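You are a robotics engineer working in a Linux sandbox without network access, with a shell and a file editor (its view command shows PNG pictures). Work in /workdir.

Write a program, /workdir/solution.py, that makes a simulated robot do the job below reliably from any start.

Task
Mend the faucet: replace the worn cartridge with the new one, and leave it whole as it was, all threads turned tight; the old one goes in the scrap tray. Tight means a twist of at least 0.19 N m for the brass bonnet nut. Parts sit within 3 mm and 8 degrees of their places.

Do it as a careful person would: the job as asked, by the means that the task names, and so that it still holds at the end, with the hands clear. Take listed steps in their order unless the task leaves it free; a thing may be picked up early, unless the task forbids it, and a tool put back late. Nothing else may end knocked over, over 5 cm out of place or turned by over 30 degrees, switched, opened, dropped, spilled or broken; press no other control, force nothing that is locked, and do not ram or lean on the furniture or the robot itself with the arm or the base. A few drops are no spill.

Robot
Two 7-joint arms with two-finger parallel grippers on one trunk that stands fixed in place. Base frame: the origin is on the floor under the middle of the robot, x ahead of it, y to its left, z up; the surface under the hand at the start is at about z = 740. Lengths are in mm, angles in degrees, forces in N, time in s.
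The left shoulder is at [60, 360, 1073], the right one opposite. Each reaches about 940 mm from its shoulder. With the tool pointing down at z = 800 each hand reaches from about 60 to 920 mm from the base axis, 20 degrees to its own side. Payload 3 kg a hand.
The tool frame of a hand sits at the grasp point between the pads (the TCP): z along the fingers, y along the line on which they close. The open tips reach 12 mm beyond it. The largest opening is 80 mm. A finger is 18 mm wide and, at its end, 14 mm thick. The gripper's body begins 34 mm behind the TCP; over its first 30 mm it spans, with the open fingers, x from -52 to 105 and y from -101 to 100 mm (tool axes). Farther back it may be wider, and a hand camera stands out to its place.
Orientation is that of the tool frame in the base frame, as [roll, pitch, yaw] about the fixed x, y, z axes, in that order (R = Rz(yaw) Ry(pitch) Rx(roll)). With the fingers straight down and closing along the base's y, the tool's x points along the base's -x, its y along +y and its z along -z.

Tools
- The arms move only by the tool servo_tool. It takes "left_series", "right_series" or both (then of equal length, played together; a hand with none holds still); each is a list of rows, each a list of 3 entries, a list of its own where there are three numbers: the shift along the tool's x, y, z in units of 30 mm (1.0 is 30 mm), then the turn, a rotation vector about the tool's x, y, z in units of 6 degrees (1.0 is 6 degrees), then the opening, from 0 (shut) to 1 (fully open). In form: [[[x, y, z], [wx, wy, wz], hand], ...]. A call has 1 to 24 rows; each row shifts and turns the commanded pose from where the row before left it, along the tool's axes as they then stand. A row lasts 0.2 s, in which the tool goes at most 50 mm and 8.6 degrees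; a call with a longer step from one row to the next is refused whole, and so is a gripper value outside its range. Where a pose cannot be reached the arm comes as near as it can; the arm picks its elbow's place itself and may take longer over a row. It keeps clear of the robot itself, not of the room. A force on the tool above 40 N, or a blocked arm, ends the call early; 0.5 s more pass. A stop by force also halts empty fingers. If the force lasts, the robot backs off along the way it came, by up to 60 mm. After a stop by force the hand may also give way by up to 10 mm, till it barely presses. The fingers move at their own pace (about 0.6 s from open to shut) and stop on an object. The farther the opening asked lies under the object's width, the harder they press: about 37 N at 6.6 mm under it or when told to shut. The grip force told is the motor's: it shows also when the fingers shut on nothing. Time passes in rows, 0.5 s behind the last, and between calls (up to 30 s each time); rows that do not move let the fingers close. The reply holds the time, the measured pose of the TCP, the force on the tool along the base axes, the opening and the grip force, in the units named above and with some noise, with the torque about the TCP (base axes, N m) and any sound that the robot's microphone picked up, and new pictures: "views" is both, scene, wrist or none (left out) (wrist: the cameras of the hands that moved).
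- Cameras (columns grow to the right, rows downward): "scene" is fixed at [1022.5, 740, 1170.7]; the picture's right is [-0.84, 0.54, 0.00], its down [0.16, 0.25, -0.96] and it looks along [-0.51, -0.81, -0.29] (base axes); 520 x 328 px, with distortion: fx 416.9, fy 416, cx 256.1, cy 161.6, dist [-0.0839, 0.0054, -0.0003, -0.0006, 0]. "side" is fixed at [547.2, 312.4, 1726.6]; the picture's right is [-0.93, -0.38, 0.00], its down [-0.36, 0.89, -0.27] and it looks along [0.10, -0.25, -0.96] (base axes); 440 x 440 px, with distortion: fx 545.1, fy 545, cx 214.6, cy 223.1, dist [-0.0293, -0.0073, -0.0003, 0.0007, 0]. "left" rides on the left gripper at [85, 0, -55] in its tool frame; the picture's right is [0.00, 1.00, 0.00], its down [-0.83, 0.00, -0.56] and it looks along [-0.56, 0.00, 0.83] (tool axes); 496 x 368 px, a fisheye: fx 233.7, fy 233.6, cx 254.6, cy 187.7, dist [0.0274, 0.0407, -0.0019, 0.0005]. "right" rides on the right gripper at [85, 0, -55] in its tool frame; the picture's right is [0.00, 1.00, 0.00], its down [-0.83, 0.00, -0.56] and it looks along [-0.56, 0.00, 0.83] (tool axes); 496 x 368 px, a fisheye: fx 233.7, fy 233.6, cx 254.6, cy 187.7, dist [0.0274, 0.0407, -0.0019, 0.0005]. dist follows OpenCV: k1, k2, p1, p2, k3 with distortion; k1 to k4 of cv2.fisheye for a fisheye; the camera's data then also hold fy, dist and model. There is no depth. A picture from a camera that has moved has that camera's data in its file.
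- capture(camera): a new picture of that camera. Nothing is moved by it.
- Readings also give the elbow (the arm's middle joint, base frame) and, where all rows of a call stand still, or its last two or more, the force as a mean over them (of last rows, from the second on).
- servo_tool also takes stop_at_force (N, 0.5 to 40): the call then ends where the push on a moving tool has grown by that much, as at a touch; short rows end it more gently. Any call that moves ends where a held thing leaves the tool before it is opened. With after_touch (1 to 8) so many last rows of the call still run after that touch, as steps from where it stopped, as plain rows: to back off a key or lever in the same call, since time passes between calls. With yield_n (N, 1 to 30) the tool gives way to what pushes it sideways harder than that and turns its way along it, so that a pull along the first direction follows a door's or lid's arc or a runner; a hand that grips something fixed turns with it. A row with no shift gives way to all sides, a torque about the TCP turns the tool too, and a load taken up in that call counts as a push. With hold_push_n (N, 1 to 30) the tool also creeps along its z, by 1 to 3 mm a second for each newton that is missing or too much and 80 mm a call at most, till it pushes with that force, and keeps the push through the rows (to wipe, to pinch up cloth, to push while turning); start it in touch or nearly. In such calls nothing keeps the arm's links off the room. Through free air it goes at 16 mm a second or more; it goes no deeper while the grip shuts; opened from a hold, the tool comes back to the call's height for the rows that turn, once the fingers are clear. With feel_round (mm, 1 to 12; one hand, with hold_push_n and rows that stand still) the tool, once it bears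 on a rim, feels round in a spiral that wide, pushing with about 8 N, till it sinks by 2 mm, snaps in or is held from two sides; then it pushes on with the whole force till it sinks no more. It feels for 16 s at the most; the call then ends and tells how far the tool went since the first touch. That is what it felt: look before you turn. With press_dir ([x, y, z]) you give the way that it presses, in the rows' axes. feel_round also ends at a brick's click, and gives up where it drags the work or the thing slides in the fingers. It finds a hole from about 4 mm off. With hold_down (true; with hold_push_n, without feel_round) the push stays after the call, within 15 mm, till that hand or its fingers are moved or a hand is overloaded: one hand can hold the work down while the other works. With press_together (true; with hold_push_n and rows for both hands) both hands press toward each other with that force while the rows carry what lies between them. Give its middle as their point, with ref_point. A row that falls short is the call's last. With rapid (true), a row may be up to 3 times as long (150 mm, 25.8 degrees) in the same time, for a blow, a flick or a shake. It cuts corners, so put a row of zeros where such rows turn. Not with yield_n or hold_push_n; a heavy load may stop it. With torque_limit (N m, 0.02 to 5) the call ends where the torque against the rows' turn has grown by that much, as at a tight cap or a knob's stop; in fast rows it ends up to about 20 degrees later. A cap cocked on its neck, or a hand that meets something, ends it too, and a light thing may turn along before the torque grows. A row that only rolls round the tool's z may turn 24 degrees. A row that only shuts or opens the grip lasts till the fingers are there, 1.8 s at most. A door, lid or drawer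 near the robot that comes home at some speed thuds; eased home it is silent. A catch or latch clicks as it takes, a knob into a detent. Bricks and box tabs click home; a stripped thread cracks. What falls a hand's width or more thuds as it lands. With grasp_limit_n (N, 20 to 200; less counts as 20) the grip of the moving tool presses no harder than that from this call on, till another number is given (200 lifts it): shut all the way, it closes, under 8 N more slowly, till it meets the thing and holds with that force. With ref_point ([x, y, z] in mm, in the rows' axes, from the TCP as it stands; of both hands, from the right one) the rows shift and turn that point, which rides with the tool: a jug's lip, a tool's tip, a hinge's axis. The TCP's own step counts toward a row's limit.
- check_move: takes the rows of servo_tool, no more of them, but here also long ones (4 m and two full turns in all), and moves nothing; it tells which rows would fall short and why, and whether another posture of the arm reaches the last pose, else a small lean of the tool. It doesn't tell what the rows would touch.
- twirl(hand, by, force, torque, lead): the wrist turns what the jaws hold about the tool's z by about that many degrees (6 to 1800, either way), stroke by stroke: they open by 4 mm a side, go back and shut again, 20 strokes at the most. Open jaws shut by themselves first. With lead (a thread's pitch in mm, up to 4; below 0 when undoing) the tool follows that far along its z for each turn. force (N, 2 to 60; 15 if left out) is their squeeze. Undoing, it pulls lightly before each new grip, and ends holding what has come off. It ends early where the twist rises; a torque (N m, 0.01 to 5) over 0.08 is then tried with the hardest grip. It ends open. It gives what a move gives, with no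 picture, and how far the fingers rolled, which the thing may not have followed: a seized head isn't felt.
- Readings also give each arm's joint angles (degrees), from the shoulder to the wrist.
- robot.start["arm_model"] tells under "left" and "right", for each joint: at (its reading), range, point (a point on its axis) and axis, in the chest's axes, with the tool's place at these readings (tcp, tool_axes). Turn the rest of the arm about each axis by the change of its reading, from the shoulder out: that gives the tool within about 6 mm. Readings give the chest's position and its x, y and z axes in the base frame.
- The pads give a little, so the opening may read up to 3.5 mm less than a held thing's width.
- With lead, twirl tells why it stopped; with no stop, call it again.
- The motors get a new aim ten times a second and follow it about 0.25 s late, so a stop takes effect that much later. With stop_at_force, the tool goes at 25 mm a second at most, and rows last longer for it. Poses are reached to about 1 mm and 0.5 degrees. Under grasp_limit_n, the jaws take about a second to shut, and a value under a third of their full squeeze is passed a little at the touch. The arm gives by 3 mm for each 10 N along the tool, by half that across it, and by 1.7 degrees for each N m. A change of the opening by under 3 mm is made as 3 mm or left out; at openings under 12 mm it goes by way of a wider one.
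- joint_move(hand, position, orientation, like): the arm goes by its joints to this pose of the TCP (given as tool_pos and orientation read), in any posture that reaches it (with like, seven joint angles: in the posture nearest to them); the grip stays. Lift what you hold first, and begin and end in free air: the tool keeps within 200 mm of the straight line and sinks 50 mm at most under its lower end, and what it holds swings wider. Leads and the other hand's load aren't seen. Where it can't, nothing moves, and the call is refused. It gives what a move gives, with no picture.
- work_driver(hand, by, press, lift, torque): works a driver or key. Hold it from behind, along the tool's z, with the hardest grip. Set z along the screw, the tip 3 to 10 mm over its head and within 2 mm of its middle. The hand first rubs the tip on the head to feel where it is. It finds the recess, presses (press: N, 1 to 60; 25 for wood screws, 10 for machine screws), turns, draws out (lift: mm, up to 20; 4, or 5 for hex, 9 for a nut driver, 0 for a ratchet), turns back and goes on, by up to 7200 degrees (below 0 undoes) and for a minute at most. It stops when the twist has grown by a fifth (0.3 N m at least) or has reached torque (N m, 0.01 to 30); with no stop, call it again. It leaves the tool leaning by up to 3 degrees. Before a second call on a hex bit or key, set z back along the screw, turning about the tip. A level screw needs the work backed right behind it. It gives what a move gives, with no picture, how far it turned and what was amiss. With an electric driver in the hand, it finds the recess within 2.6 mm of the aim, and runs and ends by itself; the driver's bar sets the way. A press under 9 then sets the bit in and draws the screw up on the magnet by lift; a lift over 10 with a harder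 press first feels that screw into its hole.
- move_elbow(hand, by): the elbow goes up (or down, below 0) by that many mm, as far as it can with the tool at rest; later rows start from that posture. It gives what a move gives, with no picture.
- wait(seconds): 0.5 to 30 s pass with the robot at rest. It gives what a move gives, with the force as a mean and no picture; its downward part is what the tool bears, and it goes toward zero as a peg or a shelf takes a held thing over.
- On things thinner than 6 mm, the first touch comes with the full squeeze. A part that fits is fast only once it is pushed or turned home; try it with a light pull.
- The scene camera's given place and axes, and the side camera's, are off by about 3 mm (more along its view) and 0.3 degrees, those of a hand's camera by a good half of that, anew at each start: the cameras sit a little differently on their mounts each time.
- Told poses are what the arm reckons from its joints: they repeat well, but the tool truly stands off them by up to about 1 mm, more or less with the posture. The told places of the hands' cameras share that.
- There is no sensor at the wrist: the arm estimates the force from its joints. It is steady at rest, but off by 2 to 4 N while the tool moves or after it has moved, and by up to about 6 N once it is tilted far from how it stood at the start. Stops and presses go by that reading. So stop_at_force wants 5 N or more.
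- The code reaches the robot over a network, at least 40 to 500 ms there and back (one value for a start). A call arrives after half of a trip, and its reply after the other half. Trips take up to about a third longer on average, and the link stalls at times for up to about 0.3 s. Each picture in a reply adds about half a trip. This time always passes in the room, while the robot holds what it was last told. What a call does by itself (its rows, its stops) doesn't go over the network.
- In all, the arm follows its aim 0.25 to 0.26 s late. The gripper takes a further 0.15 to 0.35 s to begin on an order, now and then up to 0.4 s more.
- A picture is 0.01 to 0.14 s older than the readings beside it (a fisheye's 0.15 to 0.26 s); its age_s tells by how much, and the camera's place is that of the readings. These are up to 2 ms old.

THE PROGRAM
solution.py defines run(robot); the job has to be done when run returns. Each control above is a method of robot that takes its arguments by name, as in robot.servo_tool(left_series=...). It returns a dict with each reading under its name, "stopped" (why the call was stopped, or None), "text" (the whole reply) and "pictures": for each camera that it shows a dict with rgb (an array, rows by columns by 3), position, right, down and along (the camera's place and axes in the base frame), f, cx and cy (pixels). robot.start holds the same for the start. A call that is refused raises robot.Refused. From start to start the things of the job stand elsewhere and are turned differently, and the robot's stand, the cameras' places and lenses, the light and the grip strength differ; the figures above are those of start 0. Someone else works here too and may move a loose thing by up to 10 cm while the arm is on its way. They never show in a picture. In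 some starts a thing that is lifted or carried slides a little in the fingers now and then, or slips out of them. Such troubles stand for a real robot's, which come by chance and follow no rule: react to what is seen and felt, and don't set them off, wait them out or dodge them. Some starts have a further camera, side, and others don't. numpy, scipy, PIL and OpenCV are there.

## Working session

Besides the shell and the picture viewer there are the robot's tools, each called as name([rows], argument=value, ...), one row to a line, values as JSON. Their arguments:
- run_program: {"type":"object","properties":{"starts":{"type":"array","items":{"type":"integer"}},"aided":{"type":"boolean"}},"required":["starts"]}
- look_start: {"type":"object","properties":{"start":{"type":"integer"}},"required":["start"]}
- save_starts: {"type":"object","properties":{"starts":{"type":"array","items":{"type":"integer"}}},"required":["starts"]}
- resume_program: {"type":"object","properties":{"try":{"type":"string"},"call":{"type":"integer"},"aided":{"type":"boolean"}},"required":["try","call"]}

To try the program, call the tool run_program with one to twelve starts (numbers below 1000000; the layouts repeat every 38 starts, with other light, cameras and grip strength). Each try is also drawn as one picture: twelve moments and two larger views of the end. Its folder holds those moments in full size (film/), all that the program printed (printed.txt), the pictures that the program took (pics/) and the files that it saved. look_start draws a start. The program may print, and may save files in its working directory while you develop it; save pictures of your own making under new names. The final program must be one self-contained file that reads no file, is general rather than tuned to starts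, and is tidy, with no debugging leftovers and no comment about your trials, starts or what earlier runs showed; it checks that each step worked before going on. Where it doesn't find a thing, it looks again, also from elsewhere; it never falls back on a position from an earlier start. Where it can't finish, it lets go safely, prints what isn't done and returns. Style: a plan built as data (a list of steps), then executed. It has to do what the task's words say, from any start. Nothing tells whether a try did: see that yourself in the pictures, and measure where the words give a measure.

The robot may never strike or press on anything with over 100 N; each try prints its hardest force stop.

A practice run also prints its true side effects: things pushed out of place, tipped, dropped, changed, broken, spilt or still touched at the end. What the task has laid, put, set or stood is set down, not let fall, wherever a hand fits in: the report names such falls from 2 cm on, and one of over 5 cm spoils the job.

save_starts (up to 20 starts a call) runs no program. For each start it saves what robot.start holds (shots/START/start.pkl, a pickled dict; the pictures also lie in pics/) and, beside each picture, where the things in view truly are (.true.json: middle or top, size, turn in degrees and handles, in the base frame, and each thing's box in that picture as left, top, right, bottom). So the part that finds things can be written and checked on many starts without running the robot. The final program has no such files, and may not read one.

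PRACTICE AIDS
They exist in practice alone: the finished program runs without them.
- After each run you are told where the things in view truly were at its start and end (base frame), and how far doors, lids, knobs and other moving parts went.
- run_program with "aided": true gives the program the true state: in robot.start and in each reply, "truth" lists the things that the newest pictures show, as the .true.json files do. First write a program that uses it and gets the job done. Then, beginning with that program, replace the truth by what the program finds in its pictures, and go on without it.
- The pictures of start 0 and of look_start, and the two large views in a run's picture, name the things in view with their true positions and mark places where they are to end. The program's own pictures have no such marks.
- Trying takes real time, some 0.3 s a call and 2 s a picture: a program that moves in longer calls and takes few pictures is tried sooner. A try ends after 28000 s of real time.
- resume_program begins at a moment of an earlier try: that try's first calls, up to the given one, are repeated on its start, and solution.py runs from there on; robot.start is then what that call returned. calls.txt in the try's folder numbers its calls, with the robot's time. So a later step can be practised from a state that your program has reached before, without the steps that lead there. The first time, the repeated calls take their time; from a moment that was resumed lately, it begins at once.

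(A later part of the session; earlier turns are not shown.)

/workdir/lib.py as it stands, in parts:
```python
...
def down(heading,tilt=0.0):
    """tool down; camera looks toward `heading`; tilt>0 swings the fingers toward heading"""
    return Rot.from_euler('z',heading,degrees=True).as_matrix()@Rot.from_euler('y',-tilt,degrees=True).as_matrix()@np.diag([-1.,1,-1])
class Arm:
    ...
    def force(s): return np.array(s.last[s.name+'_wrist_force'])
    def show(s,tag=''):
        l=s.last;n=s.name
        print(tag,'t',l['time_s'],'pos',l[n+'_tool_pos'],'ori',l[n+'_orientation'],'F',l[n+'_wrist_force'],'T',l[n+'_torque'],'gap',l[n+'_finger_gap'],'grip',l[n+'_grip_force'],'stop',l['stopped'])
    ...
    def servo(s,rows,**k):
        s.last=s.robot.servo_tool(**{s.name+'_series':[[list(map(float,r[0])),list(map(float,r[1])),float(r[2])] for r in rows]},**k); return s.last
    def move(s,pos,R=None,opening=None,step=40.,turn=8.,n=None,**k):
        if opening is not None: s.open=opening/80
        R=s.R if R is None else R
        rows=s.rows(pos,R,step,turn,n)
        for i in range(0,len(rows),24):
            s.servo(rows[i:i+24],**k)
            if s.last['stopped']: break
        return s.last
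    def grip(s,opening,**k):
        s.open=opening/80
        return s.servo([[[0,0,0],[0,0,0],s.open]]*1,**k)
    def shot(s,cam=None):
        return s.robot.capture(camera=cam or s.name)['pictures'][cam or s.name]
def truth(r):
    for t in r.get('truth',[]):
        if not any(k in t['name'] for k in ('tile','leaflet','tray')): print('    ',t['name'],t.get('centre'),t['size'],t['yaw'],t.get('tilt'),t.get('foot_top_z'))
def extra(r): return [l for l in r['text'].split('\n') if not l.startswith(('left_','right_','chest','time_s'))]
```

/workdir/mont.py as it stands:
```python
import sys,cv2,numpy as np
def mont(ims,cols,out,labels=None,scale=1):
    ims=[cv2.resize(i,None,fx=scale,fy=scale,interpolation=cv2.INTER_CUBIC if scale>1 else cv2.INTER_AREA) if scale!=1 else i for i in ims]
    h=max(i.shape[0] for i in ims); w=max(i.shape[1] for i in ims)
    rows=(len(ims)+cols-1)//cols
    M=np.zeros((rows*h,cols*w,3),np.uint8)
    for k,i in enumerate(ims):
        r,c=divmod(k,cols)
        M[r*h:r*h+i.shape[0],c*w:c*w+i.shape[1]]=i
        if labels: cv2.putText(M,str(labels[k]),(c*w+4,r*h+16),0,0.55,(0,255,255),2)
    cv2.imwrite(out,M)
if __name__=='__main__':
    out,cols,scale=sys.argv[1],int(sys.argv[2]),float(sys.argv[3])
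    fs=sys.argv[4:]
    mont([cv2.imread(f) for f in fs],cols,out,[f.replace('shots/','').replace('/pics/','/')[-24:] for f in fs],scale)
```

View /workdir/view/a.png

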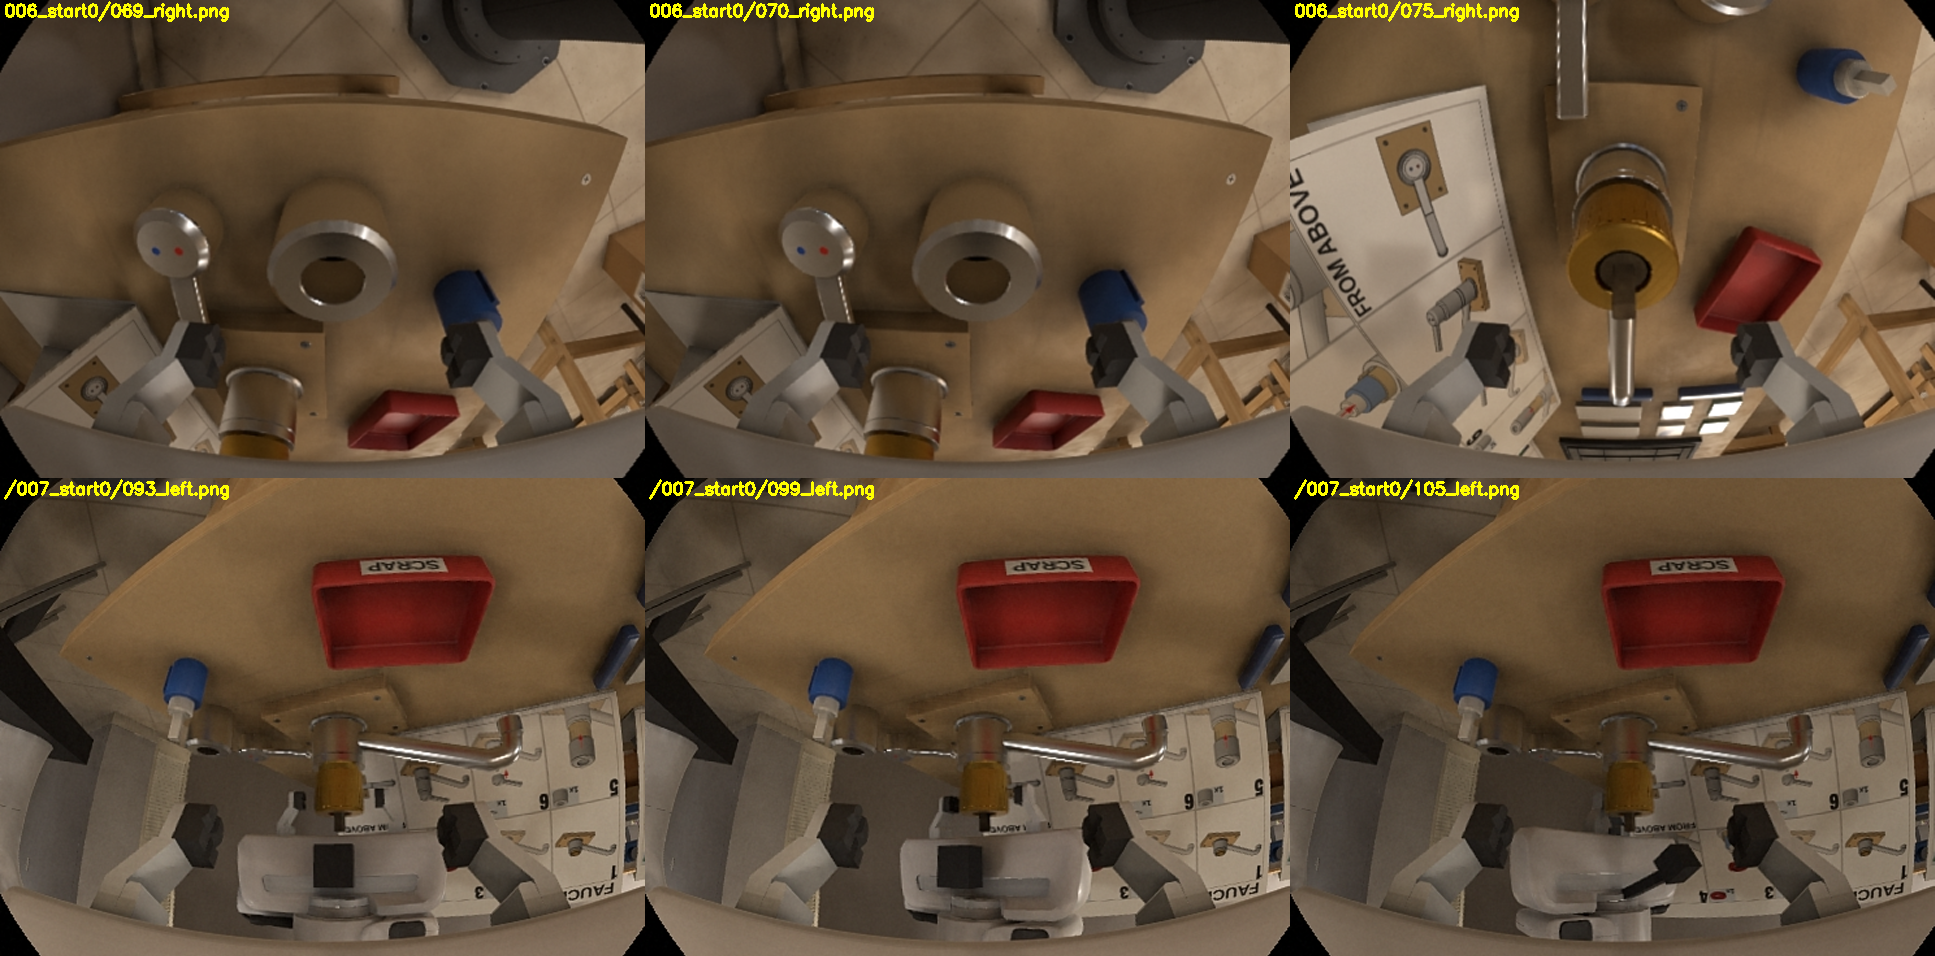

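```bash
cd /workdir; cat > solution.py <<'E'
import sys; sys.path.insert(0,'/workdir')
from lib import *
def nut(r):
    for t in r.get('truth',[]):
        if 'nut' in t['name']: print('    ',t['name'],t.get('centre'),t['yaw'],t.get('tilt'),t.get('foot_top_z'))
def run(robot):
    a=Arm(robot,'right'); b=Arm(robot,'left'); a.open=0
    a.grip(0); a.show('grip')
    for i in range(10):
        a.servo([[[0,0,-1.5/30],[0,0,0],0]]); a.show('pull'); print(extra(a.last))
        if a.force[2]<-28: break
    nut(robot.capture(camera='left'))
E
```

```text
(no output)
```

resume_program(try="runs/006_start0", call=69, aided=true)

```text
start 0: the program ran to its end; ended at 185 s after 12 calls; force stops 0; side effects: mixer nut is still touched; picture: runs/008_start0/film.png
truly, at the start (base frame, mm): new cartridge middle [454.0, -26.0, 777.0], turned 97.0 degrees; faucet lever middle [644.0, -35.0, 879.0], turned -135.0 degrees; chrome dome middle [619.0, -60.0, 834.0], turned -135.0 degrees; scrap tray top [601.0, 104.0, 744.0], turned -153.0 degrees; scrap tray middle [601.0, 104.0, 752.0], turned -153.0 degrees; faucet leaflet middle [849.0, -96.0, 873.0], turned -134.0 degrees; blue liner tile middle [745.0, 250.0, 748.0], turned -45.0 degrees; green tile middle [764.0, 320.0, 745.0], turned -135.0 degrees
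truly, at the end (base frame, mm): new cartridge middle [454.0, -26.0, 777.0], turned 97.0 degrees; faucet lever middle [564.0, -157.0, 760.0], turned -135.0 degrees; brass bonnet nut middle [619.0, -60.0, 852.0], turned -134.0 degrees; chrome dome middle [480.0, -121.0, 764.0], turned -135.0 degrees; worn cartridge middle [620.0, -61.0, 839.0], turned -135.0 degrees; scrap tray top [601.0, 104.0, 744.0], turned -153.0 degrees; scrap tray middle [601.0, 104.0, 752.0], turned -153.0 degrees; faucet leaflet middle [849.0, -96.0, 873.0], turned -134.0 degrees; blue liner tile middle [745.0, 250.0, 748.0], turned -45.0 degrees; blue liner tile middle [841.0, 155.0, 748.0], turned -45.0 degrees; green tile middle [764.0, 320.0, 745.0], turned -135.0 degrees; patterned tile middle [820.0, 264.0, 745.0], turned 45.0 degrees; long white tile middle [894.0, 190.0, 745.0], turned -45.0 degrees; green tile middle [820.0, 376.0, 745.0], turned -135.0 degrees; patterned tile middle [876.0, 320.0, 745.0], turned -135.0 degrees
grip t 174.4 pos [618.2, -59.9, 846.8] ori [179.9, 0.3, 46.1] F [0.9, 0.1, 0.2] T [-0.06, -0.01, 0.01] gap 47.6 grip 37.3 stop None
pull t 175.4 pos [618.2, -59.9, 846.8] ori [179.9, 0.3, 46.1] F [1.4, 0.7, -2.4] T [-0.08, -0.03, 0.01] gap 47.6 grip 37.0 stop None
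["right joints allow a turn about the tool's z of: [350.0, -40.0]"]
pull t 176.5 pos [618.6, -59.8, 849.9] ori [179.9, 0.3, 46.1] F [-0.4, 1.2, -2.3] T [-0.21, -0.18, -0.01] gap 47.6 grip 37.0 stop None
["right joints allow a turn about the tool's z of: [350.0, -40.0]"]
pull t 177.5 pos [618.3, -59.9, 850.6] ori [179.9, 0.3, 46.1] F [-0.2, 1.4, -3.1] T [-0.19, -0.1, -0.01] gap 47.6 grip 37.5 stop None
["right joints allow a turn about the tool's z of: [350.0, -40.0]"]
pull t 178.5 pos [618.6, -59.9, 852.5] ori [179.9, 0.3, 46.1] F [1.6, -0.1, -2.7] T [-0.09, 0.1, 0.02] gap 47.6 grip 36.8 stop None
["right joints allow a turn about the tool's z of: [350.0, -40.0]"]
pull t 179.5 pos [618.8, -60.0, 854.1] ori [179.9, 0.3, 46.1] F [1.9, -0.7, -2.7] T [-0.02, 0.09, 0.01] gap 47.6 grip 37.5 stop None
["right joints allow a turn about the tool's z of: [350.0, -40.0]"]
pull t 180.4 pos [618.5, -59.7, 855.8] ori [179.9, 0.3, 46.1] F [1.6, 0.1, -2.2] T [-0.09, 0.05, -0.03] gap 47.6 grip 37.1 stop None
["right joints allow a turn about the tool's z of: [350.0, -40.0]"]
pull t 181.4 pos [618.5, -60.1, 857.4] ori [179.9, 0.3, 46.1] F [1.5, 1.2, -2.1] T [-0.23, 0.01, -0.06] gap 47.6 grip 36.8 stop None
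["right joints allow a turn about the tool's z of: [350.0, -40.0]"]
pull t 182.4 pos [618.3, -59.7, 858.7] ori [179.9, 0.3, 46.1] F [1.4, 1.7, -3.1] T [-0.28, 0.03, -0.07] gap 47.6 grip 36.8 stop None
["right joints allow a turn about the tool's z of: [350.0, -40.0]"]
pull t 183.4 pos [618.5, -60.0, 860.3] ori [179.9, 0.3, 46.1] F [1.5, 1.8, -2.8] T [-0.26, 0.06, -0.03] gap 47.6 grip 37.0 stop None
["right joints allow a turn about the tool's z of: [350.0, -40.0]"]
pull t 184.4 pos [618.5, -59.9, 861.1] ori [179.9, 0.3, 46.1] F [1.2, 2.1, -2.7] T [-0.25, 0.02, -0.03] gap 47.6 grip 37.0 stop None
["right joints allow a turn about the tool's z of: [350.0, -40.0]"]
     brass bonnet nut [619.0, -60.0, 852.0] -134.0 0 [831.0, 873.0]
```

```bash
cd /workdir; cat > solution.py <<'E'
import sys; sys.path.insert(0,'/workdir')
from lib import *
def run(robot):
    a=Arm(robot,'right'); b=Arm(robot,'left'); a.open=0
    F=np.array([619,-60.]); C=np.array([454,-26.])
    P=np.array([530,0.])
    a.move([*F,930],step=15); a.move([*F,930],down(-60)); a.move([*F,930],down(45)); a.shot()
    a.move([*P,930],down(45)); a.move([*P,785]); a.show()
    a.move([*P,760],stop_at_force=6,step=2); a.show('touch')
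    a.grip(80); a.move([*P,830]); a.shot()
    a.move([*P,950]); a.move([*F,950],down(45)); a.move([*F,890]); a.shot(); truth(robot.capture(camera='left'))
    a.move([*F,890],down(135)); a.shot()
    a.move([*F,890],down(45));
    a.move([*F,852],step=10); a.show(); a.grip(0); a.show('grip'); a.shot()
    for i in range(6):
        a.servo([[[0,0,-1.5/30],[0,0,0],0]]); a.show('pull')
        if a.force[2]<-28: break
    truth(robot.capture(camera='left'))
E
```

```text
(no output)
```

resume_program(try="runs/008_start0", call=81, aided=true)

```text
start 0: the program ran to its end; ended at 236 s after 30 calls; force stops 2, the hardest at 55 N; side effects: mixer nut is still touched; picture: runs/009_start0/film.png
truly, at the start (base frame, mm): new cartridge middle [454.0, -26.0, 777.0], turned 97.0 degrees; faucet lever middle [644.0, -35.0, 879.0], turned -135.0 degrees; chrome dome middle [619.0, -60.0, 834.0], turned -135.0 degrees; scrap tray top [601.0, 104.0, 744.0], turned -153.0 degrees; scrap tray middle [601.0, 104.0, 752.0], turned -153.0 degrees; faucet leaflet middle [849.0, -96.0, 873.0], turned -134.0 degrees; blue liner tile middle [745.0, 250.0, 748.0], turned -45.0 degrees; green tile middle [764.0, 320.0, 745.0], turned -135.0 degrees
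truly, at the end (base frame, mm): new cartridge middle [454.0, -26.0, 777.0], turned 98.0 degrees; limit ring middle [622.0, -61.0, 846.0], turned -32.0 degrees; faucet lever middle [564.0, -157.0, 760.0], turned -135.0 degrees; brass bonnet nut middle [626.0, -54.0, 863.0], turned -104.0 degrees; chrome dome middle [480.0, -121.0, 764.0], turned -135.0 degrees; worn cartridge middle [623.0, -62.0, 840.0], turned -133.0 degrees; scrap tray top [601.0, 104.0, 744.0], turned -153.0 degrees; scrap tray middle [601.0, 104.0, 752.0], turned -153.0 degrees; faucet leaflet middle [849.0, -96.0, 873.0], turned -134.0 degrees; blue liner tile middle [745.0, 250.0, 748.0], turned -45.0 degrees; blue liner tile middle [841.0, 155.0, 748.0], turned -45.0 degrees; green tile middle [764.0, 320.0, 745.0], turned -135.0 degrees; patterned tile middle [820.0, 264.0, 745.0], turned 45.0 degrees; long white tile middle [894.0, 190.0, 745.0], turned -45.0 degrees; green tile middle [820.0, 376.0, 745.0], turned -135.0 degrees; patterned tile middle [876.0, 320.0, 745.0], turned -135.0 degrees
e force on the tool passed its limit at 55 N (the readings are from after the stop); the commanded pose is now the measured one
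touch t 208.6 pos [544.5, -6.6, 784.2] ori [177.3, 1.0, 97.0] F [2.2, 0.0, 0.1] T [-0.02, 0.21, -0.02] gap 0.0 grip 28.4 stop stopped in row 9 (right hand): the force on the tool changed by as much as was asked; the commanded pose now lies on the row's line, as far along as the tool got
     new cartridge [454.0, -26.0, 777.0] [35.0, 38.0, 74.0] 98.0 0 [740.0, 814.0]
     limit ring [619.0, -63.0, 846.0] [33.0, 33.0, 9.0] -71.0 4 [840.0, 852.0]
     faucet lever [564.0, -157.0, 760.0] [115.0, 45.0, 40.0] -135.0 0 [740.0, 780.0]
     brass bonnet nut [625.0, -70.0, 855.0] [48.0, 48.0, 42.0] 97.0 28 [823.0, 888.0]
     chrome dome [480.0, -121.0, 764.0] [55.0, 55.0, 48.0] -135.0 0 [740.0, 788.0]
     worn cartridge [620.0, -63.0, 840.0] [35.0, 38.0, 74.0] -132.0 4 [802.0, 879.0]
 t 226.8 pos [619.2, -60.3, 851.2] ori [-179.8, 0.0, -134.9] F [1.2, 2.2, 0.4] T [-0.3, 0.03, 0.01] gap 79.8 grip 0.0 stop None
grip t 228.9 pos [619.1, -59.6, 852.9] ori [-179.8, 0.1, -134.9] F [0.6, 1.9, 2.4] T [-0.31, -0.06, -0.07] gap 47.8 grip 37.0 stop None
pull t 230.4 pos [619.1, -59.6, 852.9] ori [-179.8, 0.1, -134.9] F [1.0, 2.1, 0.3] T [-0.31, -0.04, -0.06] gap 47.8 grip 37.0 stop None
pull t 231.5 pos [619.1, -59.9, 853.8] ori [-179.8, 0.1, -134.9] F [0.4, 1.6, -0.7] T [-0.26, -0.06, -0.01] gap 47.8 grip 36.7 stop None
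pull t 232.4 pos [619.2, -59.9, 855.6] ori [-179.8, 0.1, -134.9] F [-0.5, 1.6, -2.0] T [-0.29, -0.14, -0.05] gap 47.8 grip 37.3 stop None
pull t 233.4 pos [619.1, -60.0, 857.1] ori [-179.8, 0.1, -134.9] F [0.2, 0.9, -1.8] T [-0.22, -0.1, -0.01] gap 47.8 grip 37.0 stop None
pull t 234.4 pos [619.1, -60.1, 858.7] ori [-179.8, 0.1, -134.9] F [1.5, 1.3, -2.2] T [-0.27, 0.05, -0.06] gap 47.8 grip 37.1 stop None
pull t 235.4 pos [619.2, -60.0, 860.6] ori [-179.8, 0.1, -134.9] F [1.8, 2.1, -3.0] T [-0.3, 0.08, -0.07] gap 47.8 grip 36.7 stop None
     new cartridge [454.0, -26.0, 777.0] [35.0, 38.0, 74.0] 98.0 0 [740.0, 814.0]
     limit ring [622.0, -61.0, 846.0] [33.0, 33.0, 9.0] -32.0 6 [839.0, 852.0]
     faucet lever [564.0, -157.0, 760.0] [115.0, 45.0, 40.0] -135.0 0 [740.0, 780.0]
     brass bonnet nut [626.0, -54.0, 863.0] [48.0, 48.0, 42.0] -104.0 29 [830.0, 897.0]
     chrome dome [480.0, -121.0, 764.0] [55.0, 55.0, 48.0] -135.0 0 [740.0, 788.0]
     worn cartridge [623.0, -62.0, 840.0] [35.0, 38.0, 74.0] -133.0 6 [801.0, 879.0]
```

```bash
cd /workdir; head -4 runs/009_start0/printed.txt | cut -c1-330; sed -n '80,92p' runs/009_start0/calls.txt; ls runs/009_start0/pics | grep png | tail -9; python3 mont.py view/a.png 3 1.1 $(ls runs/009_start0/pics/*.png | tail -7|head -6)
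```

```text
 t 194.0 pos [591.5, -35.8, 875.1] ori [176.9, 1.0, 97.4] F [0.6, 2.2, -1.5] T [-0.17, -0.05, -0.02] gap 28.3 grip 0.1 stop stopped in row 4 (right hand): the force on the tool passed its limit at 55 N (the readings are from after the stop); the commanded pose is now the measured one
touch t 208.6 pos [544.5, -6.6, 784.2] ori [177.3, 1.0, 97.0] F [2.2, 0.0, 0.1] T [-0.02, 0.21, -0.02] gap 0.0 grip 28.4 stop stopped in row 9 (right hand): the force on the tool changed by as much as was asked; the commanded pose now lies on the row's line, as far along as the tool got
     new cartridge [454.0, -26.0, 777.0] [35.0, 38.0, 74.0] 98.0 0 [740.0, 814.0]
     limit ring [619.0, -63.0, 846.0] [33.0, 33.0, 9.0] -71.0 4 [840.0, 852.0]
80 184.4 s servo_tool
81 184.8 s capture
82 186.7 s servo_tool
83 190.0 s servo_tool
84 191.0 s servo_tool
85 191.3 s capture
86 192.5 s servo_tool
87 194.0 s servo_tool
88 199.6 s servo_tool
89 205.9 s servo_tool
90 208.6 s servo_tool
91 210.2 s servo_tool
92 211.4 s servo_tool
105_left.png
110_right.png
119_right.png
123_right.png
124_left.png
127_right.png
131_right.png
139_left.png
```

View /workdir/view/a.png

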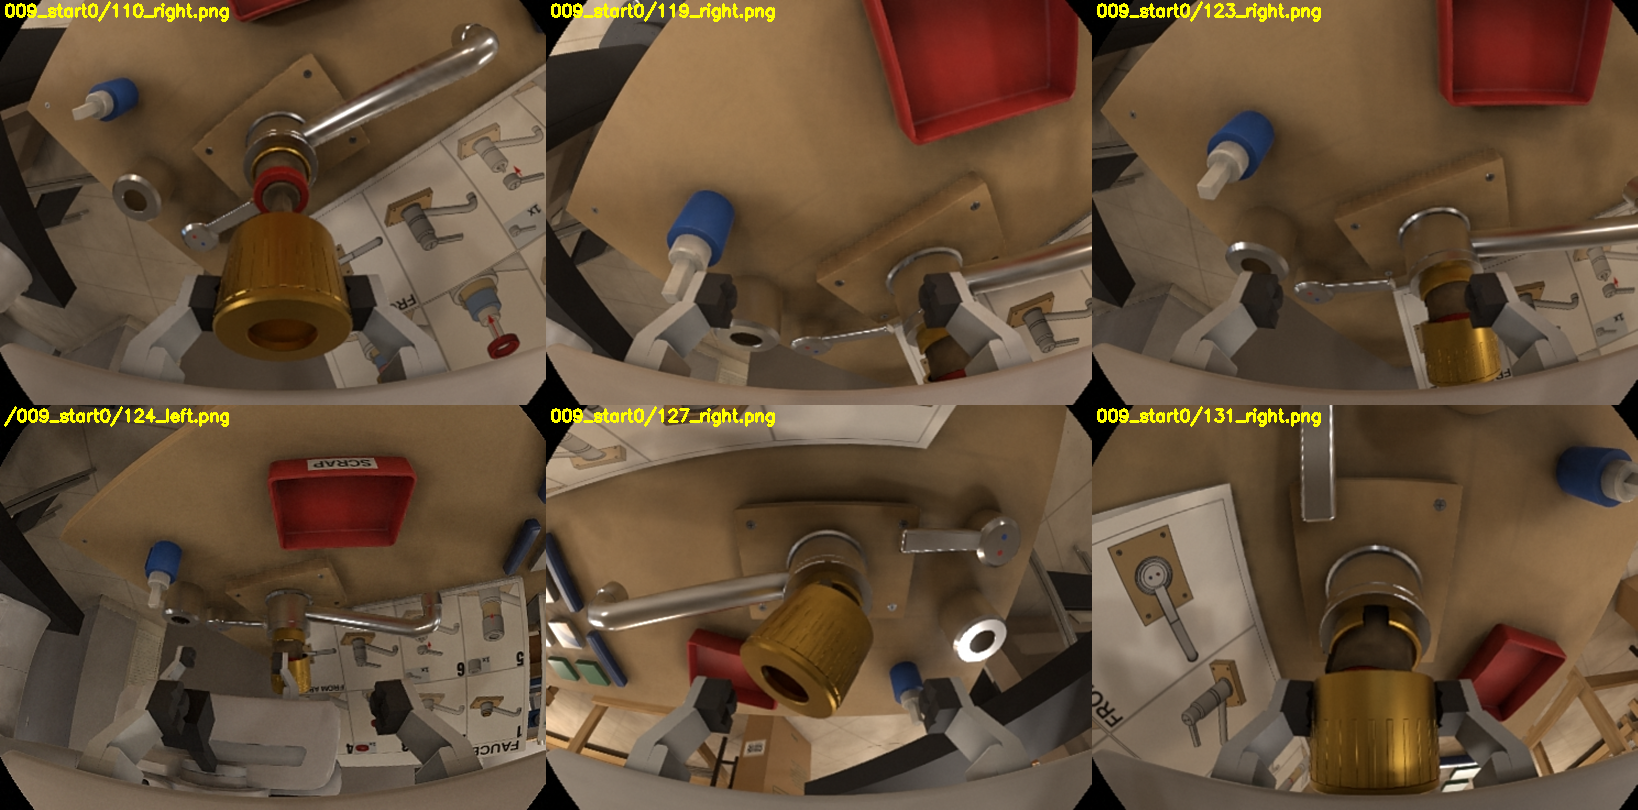

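```bash
cd /workdir; cat > solution.py <<'E'
import sys; sys.path.insert(0,'/workdir')
from lib import *
def run(robot):
    a=Arm(robot,'right')
    F=np.array([619,-60.])
    a.move([*F,1000],down(45)); a.show()
    def p(t): print(t,a.last['time_s'],a.last['right_tool_pos'],a.last['right_orientation'],a.last['right_wrist_force'],a.last['right_torque'][2])
    Z=[0,0,0]
    for i in range(8):
        a.servo([[[0,0,(1 if i%2 else -1)*10/30],Z,1]]); p('z10')
    for i in range(6):
        a.servo([[[0,0,(1 if i%2 else -1)*1/30],Z,1]]*10); p('z1x10')
    for i in range(6):
        a.servo([[[0,0,(1 if i%2 else -1)*10/30],Z,1],[Z,Z,1],[Z,Z,1]]); p('z10+rest')
    for i in range(8):
        a.servo([[[0.2/30,0,0],Z,1]]); p('x.2')
    for i in range(8):
        a.servo([[Z,[0,0,(1 if i%2 else -1)*3],1]]*5); p('roll90')
    for i in range(6):
        a.servo([[Z,[0,0,0.02],1]]); p('roll.12')
    for i in range(3):
        a.last=robot.wait(seconds=1); p('wait')
    print(robot.check_move(right_series=[[Z,[0,0,-40],1]]))
E
```

```text
(no output)
```

run_program(starts=[0])

```text
start 0: the program ran to its end; ended at 69 s after 47 calls; force stops 0; side effects: none; picture: runs/010_start0/film.png
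truly, at the start (base frame, mm): new cartridge middle [454.0, -26.0, 777.0], turned 97.0 degrees; faucet lever middle [644.0, -35.0, 879.0], turned -135.0 degrees; chrome dome middle [619.0, -60.0, 834.0], turned -135.0 degrees; scrap tray top [601.0, 104.0, 744.0], turned -153.0 degrees; scrap tray middle [601.0, 104.0, 752.0], turned -153.0 degrees; faucet leaflet middle [849.0, -96.0, 873.0], turned -134.0 degrees; blue liner tile middle [745.0, 250.0, 748.0], turned -45.0 degrees; green tile middle [764.0, 320.0, 745.0], turned -135.0 degrees
truly, at the end (base frame, mm): new cartridge middle [454.0, -26.0, 777.0], turned 97.0 degrees; faucet lever middle [644.0, -35.0, 879.0], turned -135.0 degrees; chrome dome middle [619.0, -60.0, 834.0], turned -135.0 degrees; scrap tray top [601.0, 104.0, 744.0], turned -153.0 degrees; faucet leaflet middle [849.0, -96.0, 873.0], turned -134.0 degrees; scrap tray middle [601.0, 104.0, 752.0], turned -153.0 degrees; blue liner tile middle [745.0, 250.0, 748.0], turned -45.0 degrees; blue liner tile middle [841.0, 155.0, 748.0], turned -45.0 degrees; green tile middle [764.0, 320.0, 745.0], turned -135.0 degrees
179.8, -0.2, -134.9] [1.3, 1.6, 0.5] -0.01
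z10+rest 33.8 [618.9, -59.9, 1010.1] [179.8, -0.2, -134.9] [0.5, 0.9, -1.4] 0.02
z10+rest 35.2 [618.8, -60.0, 999.9] [179.8, -0.2, -134.9] [2.0, 0.3, 0.0] 0.05
x.2 36.2 [618.8, -60.0, 1000.0] [179.8, -0.2, -134.9] [2.1, 0.4, 0.0] 0.05
x.2 37.1 [618.8, -60.0, 1000.0] [179.8, -0.2, -134.9] [2.2, 0.2, 0.0] 0.04
x.2 38.1 [618.8, -60.0, 1000.0] [179.8, -0.2, -134.9] [2.1, 0.2, 0.0] 0.04
x.2 39.2 [618.5, -60.8, 1000.1] [179.8, -0.1, -134.9] [1.2, 1.1, 0.5] 0.05
x.2 40.2 [618.4, -60.8, 999.9] [179.8, -0.2, -134.9] [1.1, 1.0, 0.5] 0.05
x.2 41.2 [618.4, -60.8, 1000.0] [179.8, -0.2, -134.9] [0.9, 0.8, 0.5] 0.04
x.2 42.2 [618.4, -60.8, 1000.0] [179.8, -0.2, -134.9] [1.1, 1.1, 0.7] 0.04
x.2 43.2 [618.4, -60.8, 1000.0] [179.8, -0.2, -134.9] [1.0, 0.9, 0.5] 0.03
roll90 45.0 [618.1, -61.2, 1000.2] [-179.9, 0.0, -44.6] [1.0, 2.2, -0.5] 0.01
roll90 46.8 [617.7, -61.2, 1000.2] [-180.0, 0.2, -135.3] [0.6, -0.1, -0.9] 0.04
roll90 48.6 [617.8, -60.7, 1000.2] [-180.0, 0.1, -44.5] [1.0, 0.7, 0.5] 0.05
roll90 50.4 [617.8, -61.0, 1000.1] [179.9, -0.2, -135.3] [1.1, 1.5, 0.1] 0.11
roll90 52.2 [618.1, -60.3, 1000.6] [-179.7, 0.0, -44.8] [0.7, 1.3, 0.4] 0.02
roll90 54.0 [618.3, -61.3, 999.9] [-180.0, -0.2, -135.6] [0.6, -0.6, 0.2] -0.02
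roll90 55.8 [617.9, -61.0, 999.9] [-179.8, 0.2, -44.7] [0.3, -0.6, -0.5] 0.01
roll90 57.5 [618.2, -61.7, 1000.0] [179.8, 0.0, -135.3] [1.5, -0.4, 1.3] 0.06
roll.12 58.5 [618.2, -61.9, 999.8] [179.8, 0.0, -134.9] [1.4, -0.3, 0.6] 0.09
roll.12 59.5 [618.1, -61.8, 999.8] [179.8, 0.0, -135.4] [1.7, 0.0, 0.7] 0.08
roll.12 60.5 [618.2, -61.9, 999.8] [179.8, 0.0, -135.4] [1.7, -0.2, 0.6] 0.1
roll.12 61.5 [618.2, -61.9, 999.8] [179.8, 0.0, -135.4] [1.6, 0.0, 0.8] 0.07
roll.12 62.4 [618.2, -61.9, 999.8] [179.8, 0.0, -135.4] [1.9, -0.1, 0.8] 0.08
roll.12 63.4 [618.2, -61.9, 999.8] [179.8, 0.0, -135.9] [1.7, 0.4, 0.8] 0.1
wait 65.3 [618.2, -61.9, 999.9] [179.8, 0.0, -135.9] [1.7, 0.5, 0.5] 0.11
wait 67.1 [618.2, -61.9, 999.9] [179.8, 0.0, -135.9] [1.8, 0.7, 0.6] 0.1
wait 68.9 [618.2, -61.9, 999.9] [179.8, 0.0, -135.9] [1.6, 0.2, 0.7] 0.11
{'stopped': None, 'text': 'right hand would fall short: row 1 (row 1: joint 7 at its end (1 is at the shoulder); short by 0.0 mm and 8.0 degrees; another posture of the arm reaches the last pose)', 'right hand would fall short': 'row 1 (row 1: joint 7 at its end (1 is at the shoulder); short by 0.0 mm and 8.0 degrees; another posture of the arm reaches the last pose)', 'pictures': {}}
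```

```bash
cd /workdir; head -30 $(ls -d runs/* | tail -1)/printed.txt | cut -c1-200
```

```text
 t 2.0 pos [619.2, -59.9, 1000.2] ori [179.8, -0.1, -134.9] F [1.3, 0.5, 0.2] T [-0.13, -0.03, 0.04] gap 80.0 grip 0.0 stop None
z10 3.0 [619.1, -60.2, 1010.0] [179.8, -0.1, -134.9] [0.7, 0.7, -0.9] -0.07
z10 4.0 [618.7, -60.0, 1000.5] [179.8, -0.2, -134.9] [-1.2, 0.2, -0.5] -0.01
z10 4.9 [619.0, -60.4, 1010.2] [179.8, -0.1, -134.9] [2.0, 1.0, -1.1] 0.01
z10 5.9 [618.8, -60.2, 1000.3] [179.8, -0.2, -134.9] [1.2, -0.2, 1.3] 0.07
z10 6.9 [619.2, -59.7, 1010.2] [179.8, -0.2, -134.9] [0.8, -0.9, -1.3] -0.04
z10 7.9 [619.0, -59.9, 999.7] [179.8, -0.2, -134.9] [1.1, 0.9, 0.5] 0.0
z10 8.9 [619.2, -59.9, 1010.2] [179.8, -0.1, -134.9] [0.5, 1.4, -1.3] -0.02
z10 9.9 [618.9, -60.3, 1000.0] [179.8, -0.2, -134.9] [0.5, 1.4, 0.5] 0.04
z1x10 12.7 [618.8, -60.1, 1009.9] [179.8, -0.1, -134.9] [1.4, 0.9, 0.1] 0.0
z1x10 15.5 [619.1, -60.0, 999.9] [179.8, -0.2, -134.9] [0.0, -0.5, 0.3] 0.07
z1x10 18.2 [619.0, -60.0, 1009.9] [179.8, -0.1, -134.9] [0.8, 0.7, -0.4] -0.09
z1x10 21.1 [618.7, -60.0, 999.5] [179.8, -0.2, -134.9] [1.9, 1.0, 2.2] 0.06
z1x10 23.9 [619.0, -59.5, 1010.3] [179.8, -0.1, -134.9] [1.1, 1.0, -0.1] 0.03
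z1x10 26.7 [619.3, -60.0, 999.8] [179.8, -0.2, -134.9] [0.8, 1.0, 1.4] 0.17
z10+rest 28.2 [619.1, -59.7, 1010.0] [179.8, -0.1, -134.9] [-0.2, 1.2, -0.4] 0.09
z10+rest 29.6 [619.0, -59.9, 1000.2] [179.8, -0.2, -134.9] [1.8, 0.8, 0.3] 0.08
z10+rest 31.0 [619.0, -60.2, 1010.1] [179.8, -0.2, -134.9] [1.3, 1.3, -0.9] -0.03
z10+rest 32.4 [618.9, -60.0, 1000.1] [179.8, -0.2, -134.9] [1.3, 1.6, 0.5] -0.01
z10+rest 33.8 [618.9, -59.9, 1010.1] [179.8, -0.2, -134.9] [0.5, 0.9, -1.4] 0.02
z10+rest 35.2 [618.8, -60.0, 999.9] [179.8, -0.2, -134.9] [2.0, 0.3, 0.0] 0.05
x.2 36.2 [618.8, -60.0, 1000.0] [179.8, -0.2, -134.9] [2.1, 0.4, 0.0] 0.05
x.2 37.1 [618.8, -60.0, 1000.0] [179.8, -0.2, -134.9] [2.2, 0.2, 0.0] 0.04
x.2 38.1 [618.8, -60.0, 1000.0] [179.8, -0.2, -134.9] [2.1, 0.2, 0.0] 0.04
x.2 39.2 [618.5, -60.8, 1000.1] [179.8, -0.1, -134.9] [1.2, 1.1, 0.5] 0.05
x.2 40.2 [618.4, -60.8, 999.9] [179.8, -0.2, -134.9] [1.1, 1.0, 0.5] 0.05
x.2 41.2 [618.4, -60.8, 1000.0] [179.8, -0.2, -134.9] [0.9, 0.8, 0.5] 0.04
x.2 42.2 [618.4, -60.8, 1000.0] [179.8, -0.2, -134.9] [1.1, 1.1, 0.7] 0.04
x.2 43.2 [618.4, -60.8, 1000.0] [179.8, -0.2, -134.9] [1.0, 0.9, 0.5] 0.03
roll90 45.0 [618.1, -61.2, 1000.2] [-179.9, 0.0, -44.6] [1.0, 2.2, -0.5] 0.01
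```

```bash
cd /workdir; cat > lib.py <<'E'
import numpy as np, cv2
from scipy.spatial.transform import Rotation as Rot
def rpy(o): return Rot.from_euler('xyz',o,degrees=True).as_matrix()
def down(heading,tilt=0.0):
    return Rot.from_euler('z',heading,degrees=True).as_matrix()@Rot.from_euler('y',-tilt,degrees=True).as_matrix()@np.diag([-1.,1,-1])
def wrap(a): return (a+180)%360-180
class Arm:
    def __init__(s,robot,name,opening=None):
        s.robot=robot; s.name=name; s.last=robot.start; s.open=s.gap/80 if opening is None else opening/80
        s.sign=1 if name=='left' else -1
        s.sh=np.array([60,360*s.sign])
        s.sync()
    def sync(s):
        s.p=s.pos; s.Rc=s.R
        y=s.Rc[:,1]; h=np.degrees(np.arctan2(y[1],y[0]))-90
        d=s.p[:2]-s.sh; g=np.degrees(np.arctan2(d[1],d[0]))+s.sign*s.last[s.name+'_joint angles'][6]
        s.h=g+wrap(h-g); s.lean=np.degrees(np.arcsin(-s.Rc[2,0]))
    @property
    def pos(s): return np.array(s.last[s.name+'_tool_pos'],float)
    @property
    def R(s): return rpy(s.last[s.name+'_orientation'])
    @property
    def gap(s): return s.last[s.name+'_finger_gap']
    @property
    def force(s): return np.array(s.last[s.name+'_wrist_force'])
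    @property
    def torque(s): return np.array(s.last[s.name+'_torque'])
    def show(s,tag=''):
        l=s.last;n=s.name
        print(tag,'t',l['time_s'],l[n+'_tool_pos'],l[n+'_orientation'],'F',l[n+'_wrist_force'],'T',l[n+'_torque'],'gap',l[n+'_finger_gap'],l[n+'_grip_force'],(l['stopped'] or '')[:200])
    def servo(s,rows,**k):
        s.last=s.robot.servo_tool(**{s.name+'_series':[[list(map(float,r[0])),list(map(float,r[1])),float(r[2])] for r in rows]},**k); return s.last
    def go(s,pos=None,h=None,lean=None,opening=None,step=40.,turn=8.,rest=0,dz=0,**k):
        if opening is not None: s.open=opening/80
        pos=(s.p if pos is None else np.array(pos,float))+[0,0,dz]; h=s.h if h is None else h; lean=s.lean if lean is None else lean
        n=max(1,int(np.ceil(max(np.linalg.norm(pos-s.p)/step,np.hypot(h-s.h,lean-s.lean)/turn))))
        p0=s.p.copy(); rows=[]; p,R=s.p,s.Rc
        for i in range(1,n+1):
            q=p0+(pos-p0)*i/n; Q=down(s.h+(h-s.h)*i/n,s.lean+(lean-s.lean)*i/n)
            rows.append([R.T@(q-p)/30,np.degrees(Rot.from_matrix(R.T@Q).as_rotvec())/6,s.open]); p,R=q,Q
        rows+=[[[0,0,0],[0,0,0],s.open]]*rest
        for i in range(0,len(rows),24):
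            s.servo(rows[i:i+24],**k)
            if s.last['stopped']: break
        if s.last['stopped']:
            if "row's line" in s.last['stopped'] and abs(h-s.h)<1e-6 and np.linalg.norm(pos-p0)>0:
                u=(pos-p0)/np.linalg.norm(pos-p0); s.p=p0+u*((s.pos-p0)@u); s.Rc=R
            else: s.sync()
        else: s.p,s.Rc,s.h,s.lean=pos,R,h,lean
        return s.last
    def grip(s,opening,**k):
        s.open=opening/80
        return s.servo([[[0,0,0],[0,0,0],s.open]]*1,**k)
    def shot(s,cam=None):
        return s.robot.capture(camera=cam or s.name)
def truth(r,keys=('lever','dome','nut','ring','cartridge')):
    for t in r.get('truth',[]):
        if any(k in t['name'] for k in keys): print('    ',t['name'],t.get('centre'),t['size'],t['yaw'],t.get('tilt'),t.get('foot_top_z'))
def extra(r): return [l for l in r['text'].split('\n') if not l.startswith(('left_','right_','chest','time_s'))]
E
cat > solution.py <<'E'
import sys; sys.path.insert(0,'/workdir')
from lib import *
def run(robot):
    a=Arm(robot,'right'); b=Arm(robot,'left')
    F=np.array([618.6,-60.]); C=np.array([454,-26.])
    b.go([430,200,1000],-50,0)
    def park(P,z):
        a.go([*F,935],step=15); a.shot(); a.go([*P,935]); a.go([*P,z+12]); a.go([*P,z-12],stop_at_force=6,step=2); a.show('touch')
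        a.grip(80); a.go([*P,830]); truth(a.shot()); a.go([*P,950])
    a.go([*F,950],45,0); a.go([*F,900]);a.go([*F,878],step=10); a.grip(0); a.show('lever')
    park([520,-190],758)
    a.go([*F,950]); a.go([*F,900]); a.shot(); a.go([*F,842],step=10); a.grip(0); a.show('dome')
    a.go(dz=10,step=1); a.show('pulled')
    park([470,-120],772)
    a.go([*F,950]); a.go([*F,900],-45); a.shot(); a.go([*F,842],step=10); a.grip(60)
    for i in range(8):
        a.grip(0); z=a.pos[2]; a.go(h=135,dz=0.75,turn=20,torque_limit=0.6); a.show('turn')
        if a.last['stopped']: break
        a.go(dz=3); a.show('pull')
        if a.pos[2]-z>3: break
        a.go(dz=-3); a.grip(60); a.go(h=-45,turn=23)
    a.go(dz=3); a.show('pull')
    truth(a.shot(),['nut'])
E
```

```text
(no output)
```

run_program(starts=[0], aided=true)

```text
start 0: the program ran to its end; ended at 115 s after 69 calls; force stops 0; side effects: mixer nut is still touched; picture: runs/011_start0/film.png
truly, at the start (base frame, mm): new cartridge middle [454.0, -26.0, 777.0], turned 97.0 degrees; faucet lever middle [644.0, -35.0, 879.0], turned -135.0 degrees; chrome dome middle [619.0, -60.0, 834.0], turned -135.0 degrees; scrap tray top [601.0, 104.0, 744.0], turned -153.0 degrees; scrap tray middle [601.0, 104.0, 752.0], turned -153.0 degrees; faucet leaflet middle [849.0, -96.0, 873.0], turned -134.0 degrees; blue liner tile middle [745.0, 250.0, 748.0], turned -45.0 degrees; green tile middle [764.0, 320.0, 745.0], turned -135.0 degrees
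truly, at the end (base frame, mm): new cartridge middle [454.0, -26.0, 777.0], turned 97.0 degrees; faucet lever middle [544.0, -166.0, 760.0], turned -135.0 degrees; brass bonnet nut middle [619.0, -60.0, 843.0], turned -135.0 degrees; chrome dome middle [471.0, -119.0, 764.0], turned -135.0 degrees; worn cartridge middle [620.0, -62.0, 839.0], turned -135.0 degrees; scrap tray top [601.0, 104.0, 744.0], turned -153.0 degrees; scrap tray middle [601.0, 104.0, 752.0], turned -153.0 degrees; faucet leaflet middle [849.0, -96.0, 873.0], turned -134.0 degrees; blue liner tile middle [841.0, 155.0, 748.0], turned -45.0 degrees; blue liner tile middle [745.0, 250.0, 748.0], turned -45.0 degrees; long white tile middle [894.0, 190.0, 745.0], turned -45.0 degrees; patterned tile middle [820.0, 264.0, 745.0], turned 45.0 degrees; green tile middle [764.0, 320.0, 745.0], turned -135.0 degrees
 45.0, 40.0] -135.0 0 [740.0, 780.0]
     chrome dome [619.0, -60.0, 834.0] [55.0, 55.0, 48.0] -135.0 0 [810.0, 858.0]
dome t 30.5 [618.1, -60.4, 842.1] [179.9, 0.1, -135.1] F [1.3, 0.5, 0.5] T [-0.15, -0.01, 0.14] gap 54.7 36.7 
pulled t 33.3 [618.5, -59.8, 851.5] [179.9, 0.1, -135.1] F [0.7, 1.4, -0.2] T [-0.17, 0.03, 0.01] gap 54.7 36.6 
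touch t 42.3 [470.1, -119.2, 771.9] [179.9, 0.1, -135.1] F [-0.2, 0.5, 1.3] T [-0.04, -0.06, 0.11] gap 55.0 36.7 stopped in row 8 (right hand): the force on the tool changed by as much as was asked; the commanded pose now lies on the row's line, as far along as the tool got
     new cartridge [454.0, -26.0, 777.0] [35.0, 38.0, 74.0] 97.0 0 [740.0, 814.0]
     faucet lever [544.0, -166.0, 760.0] [115.0, 45.0, 40.0] -135.0 0 [740.0, 780.0]
     brass bonnet nut [619.0, -60.0, 833.0] [48.0, 48.0, 42.0] -135.0 0 [812.0, 853.0]
     chrome dome [471.0, -119.0, 764.0] [55.0, 55.0, 48.0] -135.0 0 [740.0, 788.0]
turn t 60.9 [618.2, -59.7, 842.3] [179.8, 0.0, -44.6] F [-1.8, 1.0, -0.6] T [-0.05, 0.04, 0.07] gap 47.6 37.0 
pull t 61.9 [618.2, -59.7, 842.3] [179.8, 0.0, -44.7] F [-0.8, 2.7, -7.4] T [-0.06, -0.03, 0.12] gap 47.6 36.9 
turn t 71.1 [618.4, -60.1, 843.5] [179.9, -0.2, -45.0] F [-1.0, 1.3, -2.0] T [-0.16, -0.11, -0.03] gap 47.6 37.2 
pull t 72.2 [618.4, -60.1, 843.5] [179.9, -0.2, -45.0] F [1.5, 2.6, -9.1] T [-0.1, -0.15, 0.02] gap 47.6 36.7 
turn t 81.6 [618.1, -59.9, 843.9] [179.9, -0.2, -44.9] F [0.3, 1.4, -0.4] T [-0.25, 0.03, 0.0] gap 47.6 36.7 
pull t 82.5 [618.1, -59.9, 843.9] [179.9, -0.2, -45.0] F [2.4, 2.4, -7.9] T [-0.21, 0.0, 0.0] gap 47.6 36.9 
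turn t 92.1 [618.4, -60.2, 845.5] [179.9, -0.2, -45.0] F [0.9, 1.6, -0.2] T [-0.22, -0.02, 0.0] gap 47.6 36.6 
pull t 93.1 [618.4, -60.2, 845.5] [179.9, -0.2, -45.0] F [2.8, 3.0, -7.5] T [-0.23, -0.08, 0.04] gap 47.6 36.6 
turn t 102.2 [618.2, -59.9, 845.9] [180.0, -0.2, -45.0] F [1.4, -0.3, -0.3] T [0.03, 0.03, -0.12] gap 47.6 37.1 
pull t 103.2 [618.2, -59.9, 845.9] [180.0, -0.2, -45.0] F [2.9, 0.8, -8.0] T [0.06, -0.03, -0.06] gap 47.6 37.4 
turn t 112.7 [618.2, -59.9, 846.7] [179.9, -0.1, -44.9] F [1.4, 0.8, -0.9] T [-0.15, -0.04, -0.01] gap 47.6 37.2 
pull t 113.6 [618.0, -60.0, 849.5] [179.9, -0.1, -45.1] F [0.6, 0.3, -1.9] T [-0.06, -0.16, -0.09] gap 47.6 36.9 
pull t 114.6 [618.1, -59.9, 852.2] [179.9, -0.1, -45.1] F [0.5, 0.0, -1.8] T [-0.08, -0.16, -0.07] gap 47.6 36.9 
     brass bonnet nut [619.0, -60.0, 843.0] [48.0, 48.0, 42.0] -135.0 0 [823.0, 864.0]
```

```bash
cd /workdir; grep -v "^     " $(ls -d runs/* | tail -1)/printed.txt | head -12| cut -c1-260
```

```text
lever t 8.8 [618.8, -60.3, 878.2] [179.9, -0.1, -135.1] F [0.4, 0.3, 2.3] T [0.05, -0.09, 0.19] gap 44.9 36.9 
touch t 18.4 [520.1, -188.7, 758.5] [179.9, 0.1, -135.1] F [1.4, 1.0, 1.3] T [-0.17, 0.03, -0.04] gap 44.9 37.5 stopped in row 8 (right hand): the force on the tool changed by as much as was asked; the commanded pose now lies on the row's line, as far along as
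dome t 30.5 [618.1, -60.4, 842.1] [179.9, 0.1, -135.1] F [1.3, 0.5, 0.5] T [-0.15, -0.01, 0.14] gap 54.7 36.7 
pulled t 33.3 [618.5, -59.8, 851.5] [179.9, 0.1, -135.1] F [0.7, 1.4, -0.2] T [-0.17, 0.03, 0.01] gap 54.7 36.6 
touch t 42.3 [470.1, -119.2, 771.9] [179.9, 0.1, -135.1] F [-0.2, 0.5, 1.3] T [-0.04, -0.06, 0.11] gap 55.0 36.7 stopped in row 8 (right hand): the force on the tool changed by as much as was asked; the commanded pose now lies on the row's line, as far along a
turn t 60.9 [618.2, -59.7, 842.3] [179.8, 0.0, -44.6] F [-1.8, 1.0, -0.6] T [-0.05, 0.04, 0.07] gap 47.6 37.0 
pull t 61.9 [618.2, -59.7, 842.3] [179.8, 0.0, -44.7] F [-0.8, 2.7, -7.4] T [-0.06, -0.03, 0.12] gap 47.6 36.9 
turn t 71.1 [618.4, -60.1, 843.5] [179.9, -0.2, -45.0] F [-1.0, 1.3, -2.0] T [-0.16, -0.11, -0.03] gap 47.6 37.2 
pull t 72.2 [618.4, -60.1, 843.5] [179.9, -0.2, -45.0] F [1.5, 2.6, -9.1] T [-0.1, -0.15, 0.02] gap 47.6 36.7 
turn t 81.6 [618.1, -59.9, 843.9] [179.9, -0.2, -44.9] F [0.3, 1.4, -0.4] T [-0.25, 0.03, 0.0] gap 47.6 36.7 
pull t 82.5 [618.1, -59.9, 843.9] [179.9, -0.2, -45.0] F [2.4, 2.4, -7.9] T [-0.21, 0.0, 0.0] gap 47.6 36.9 
turn t 92.1 [618.4, -60.2, 845.5] [179.9, -0.2, -45.0] F [0.9, 1.6, -0.2] T [-0.22, -0.02, 0.0] gap 47.6 36.6 
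```

```bash
cd /workdir; cat > solution.py <<'E'
import sys; sys.path.insert(0,'/workdir')
from lib import *
def run(robot):
    a=Arm(robot,'right',0); b=Arm(robot,'left')
    F=np.array([618.8,-60.]); C=np.array([454,-26.])
    def park(P,z,op=80,keys=('nut','ring','worn')):
        a.go([*F,935],step=15); a.go(h=45,lean=0); a.shot(); a.go([*P,935]); a.go([*P,z+12]); a.go([*P,z-12],stop_at_force=6,step=2); a.show('touch')
        a.grip(op); a.go([*P,830]); truth(a.shot(),keys); a.go([*P,950],opening=80)
    park([520,20],770)
    a.go([*F,950]); a.go([*F,890]); truth(a.shot(),['ring','worn']); a.go(h=135); a.shot(); a.go(h=45)
    a.go([*F,852],step=10,opening=50); a.grip(0); a.show('ring'); a.shot()
    for i in range(6):
        a.go(dz=2); a.show('pull')
    truth(a.shot(),['ring','worn'])
    park([510,-60],750,50)
    a.go([*F,950]); a.go([*F,890]); truth(a.shot(),['ring','worn']);
    a.go([*F,866],step=10,opening=40); a.grip(0); a.show('worn'); a.shot()
    for i in range(6):
        a.go(dz=2); a.show('pull')
    truth(a.shot(),['ring','worn'])
E
```

```text
(no output)
```

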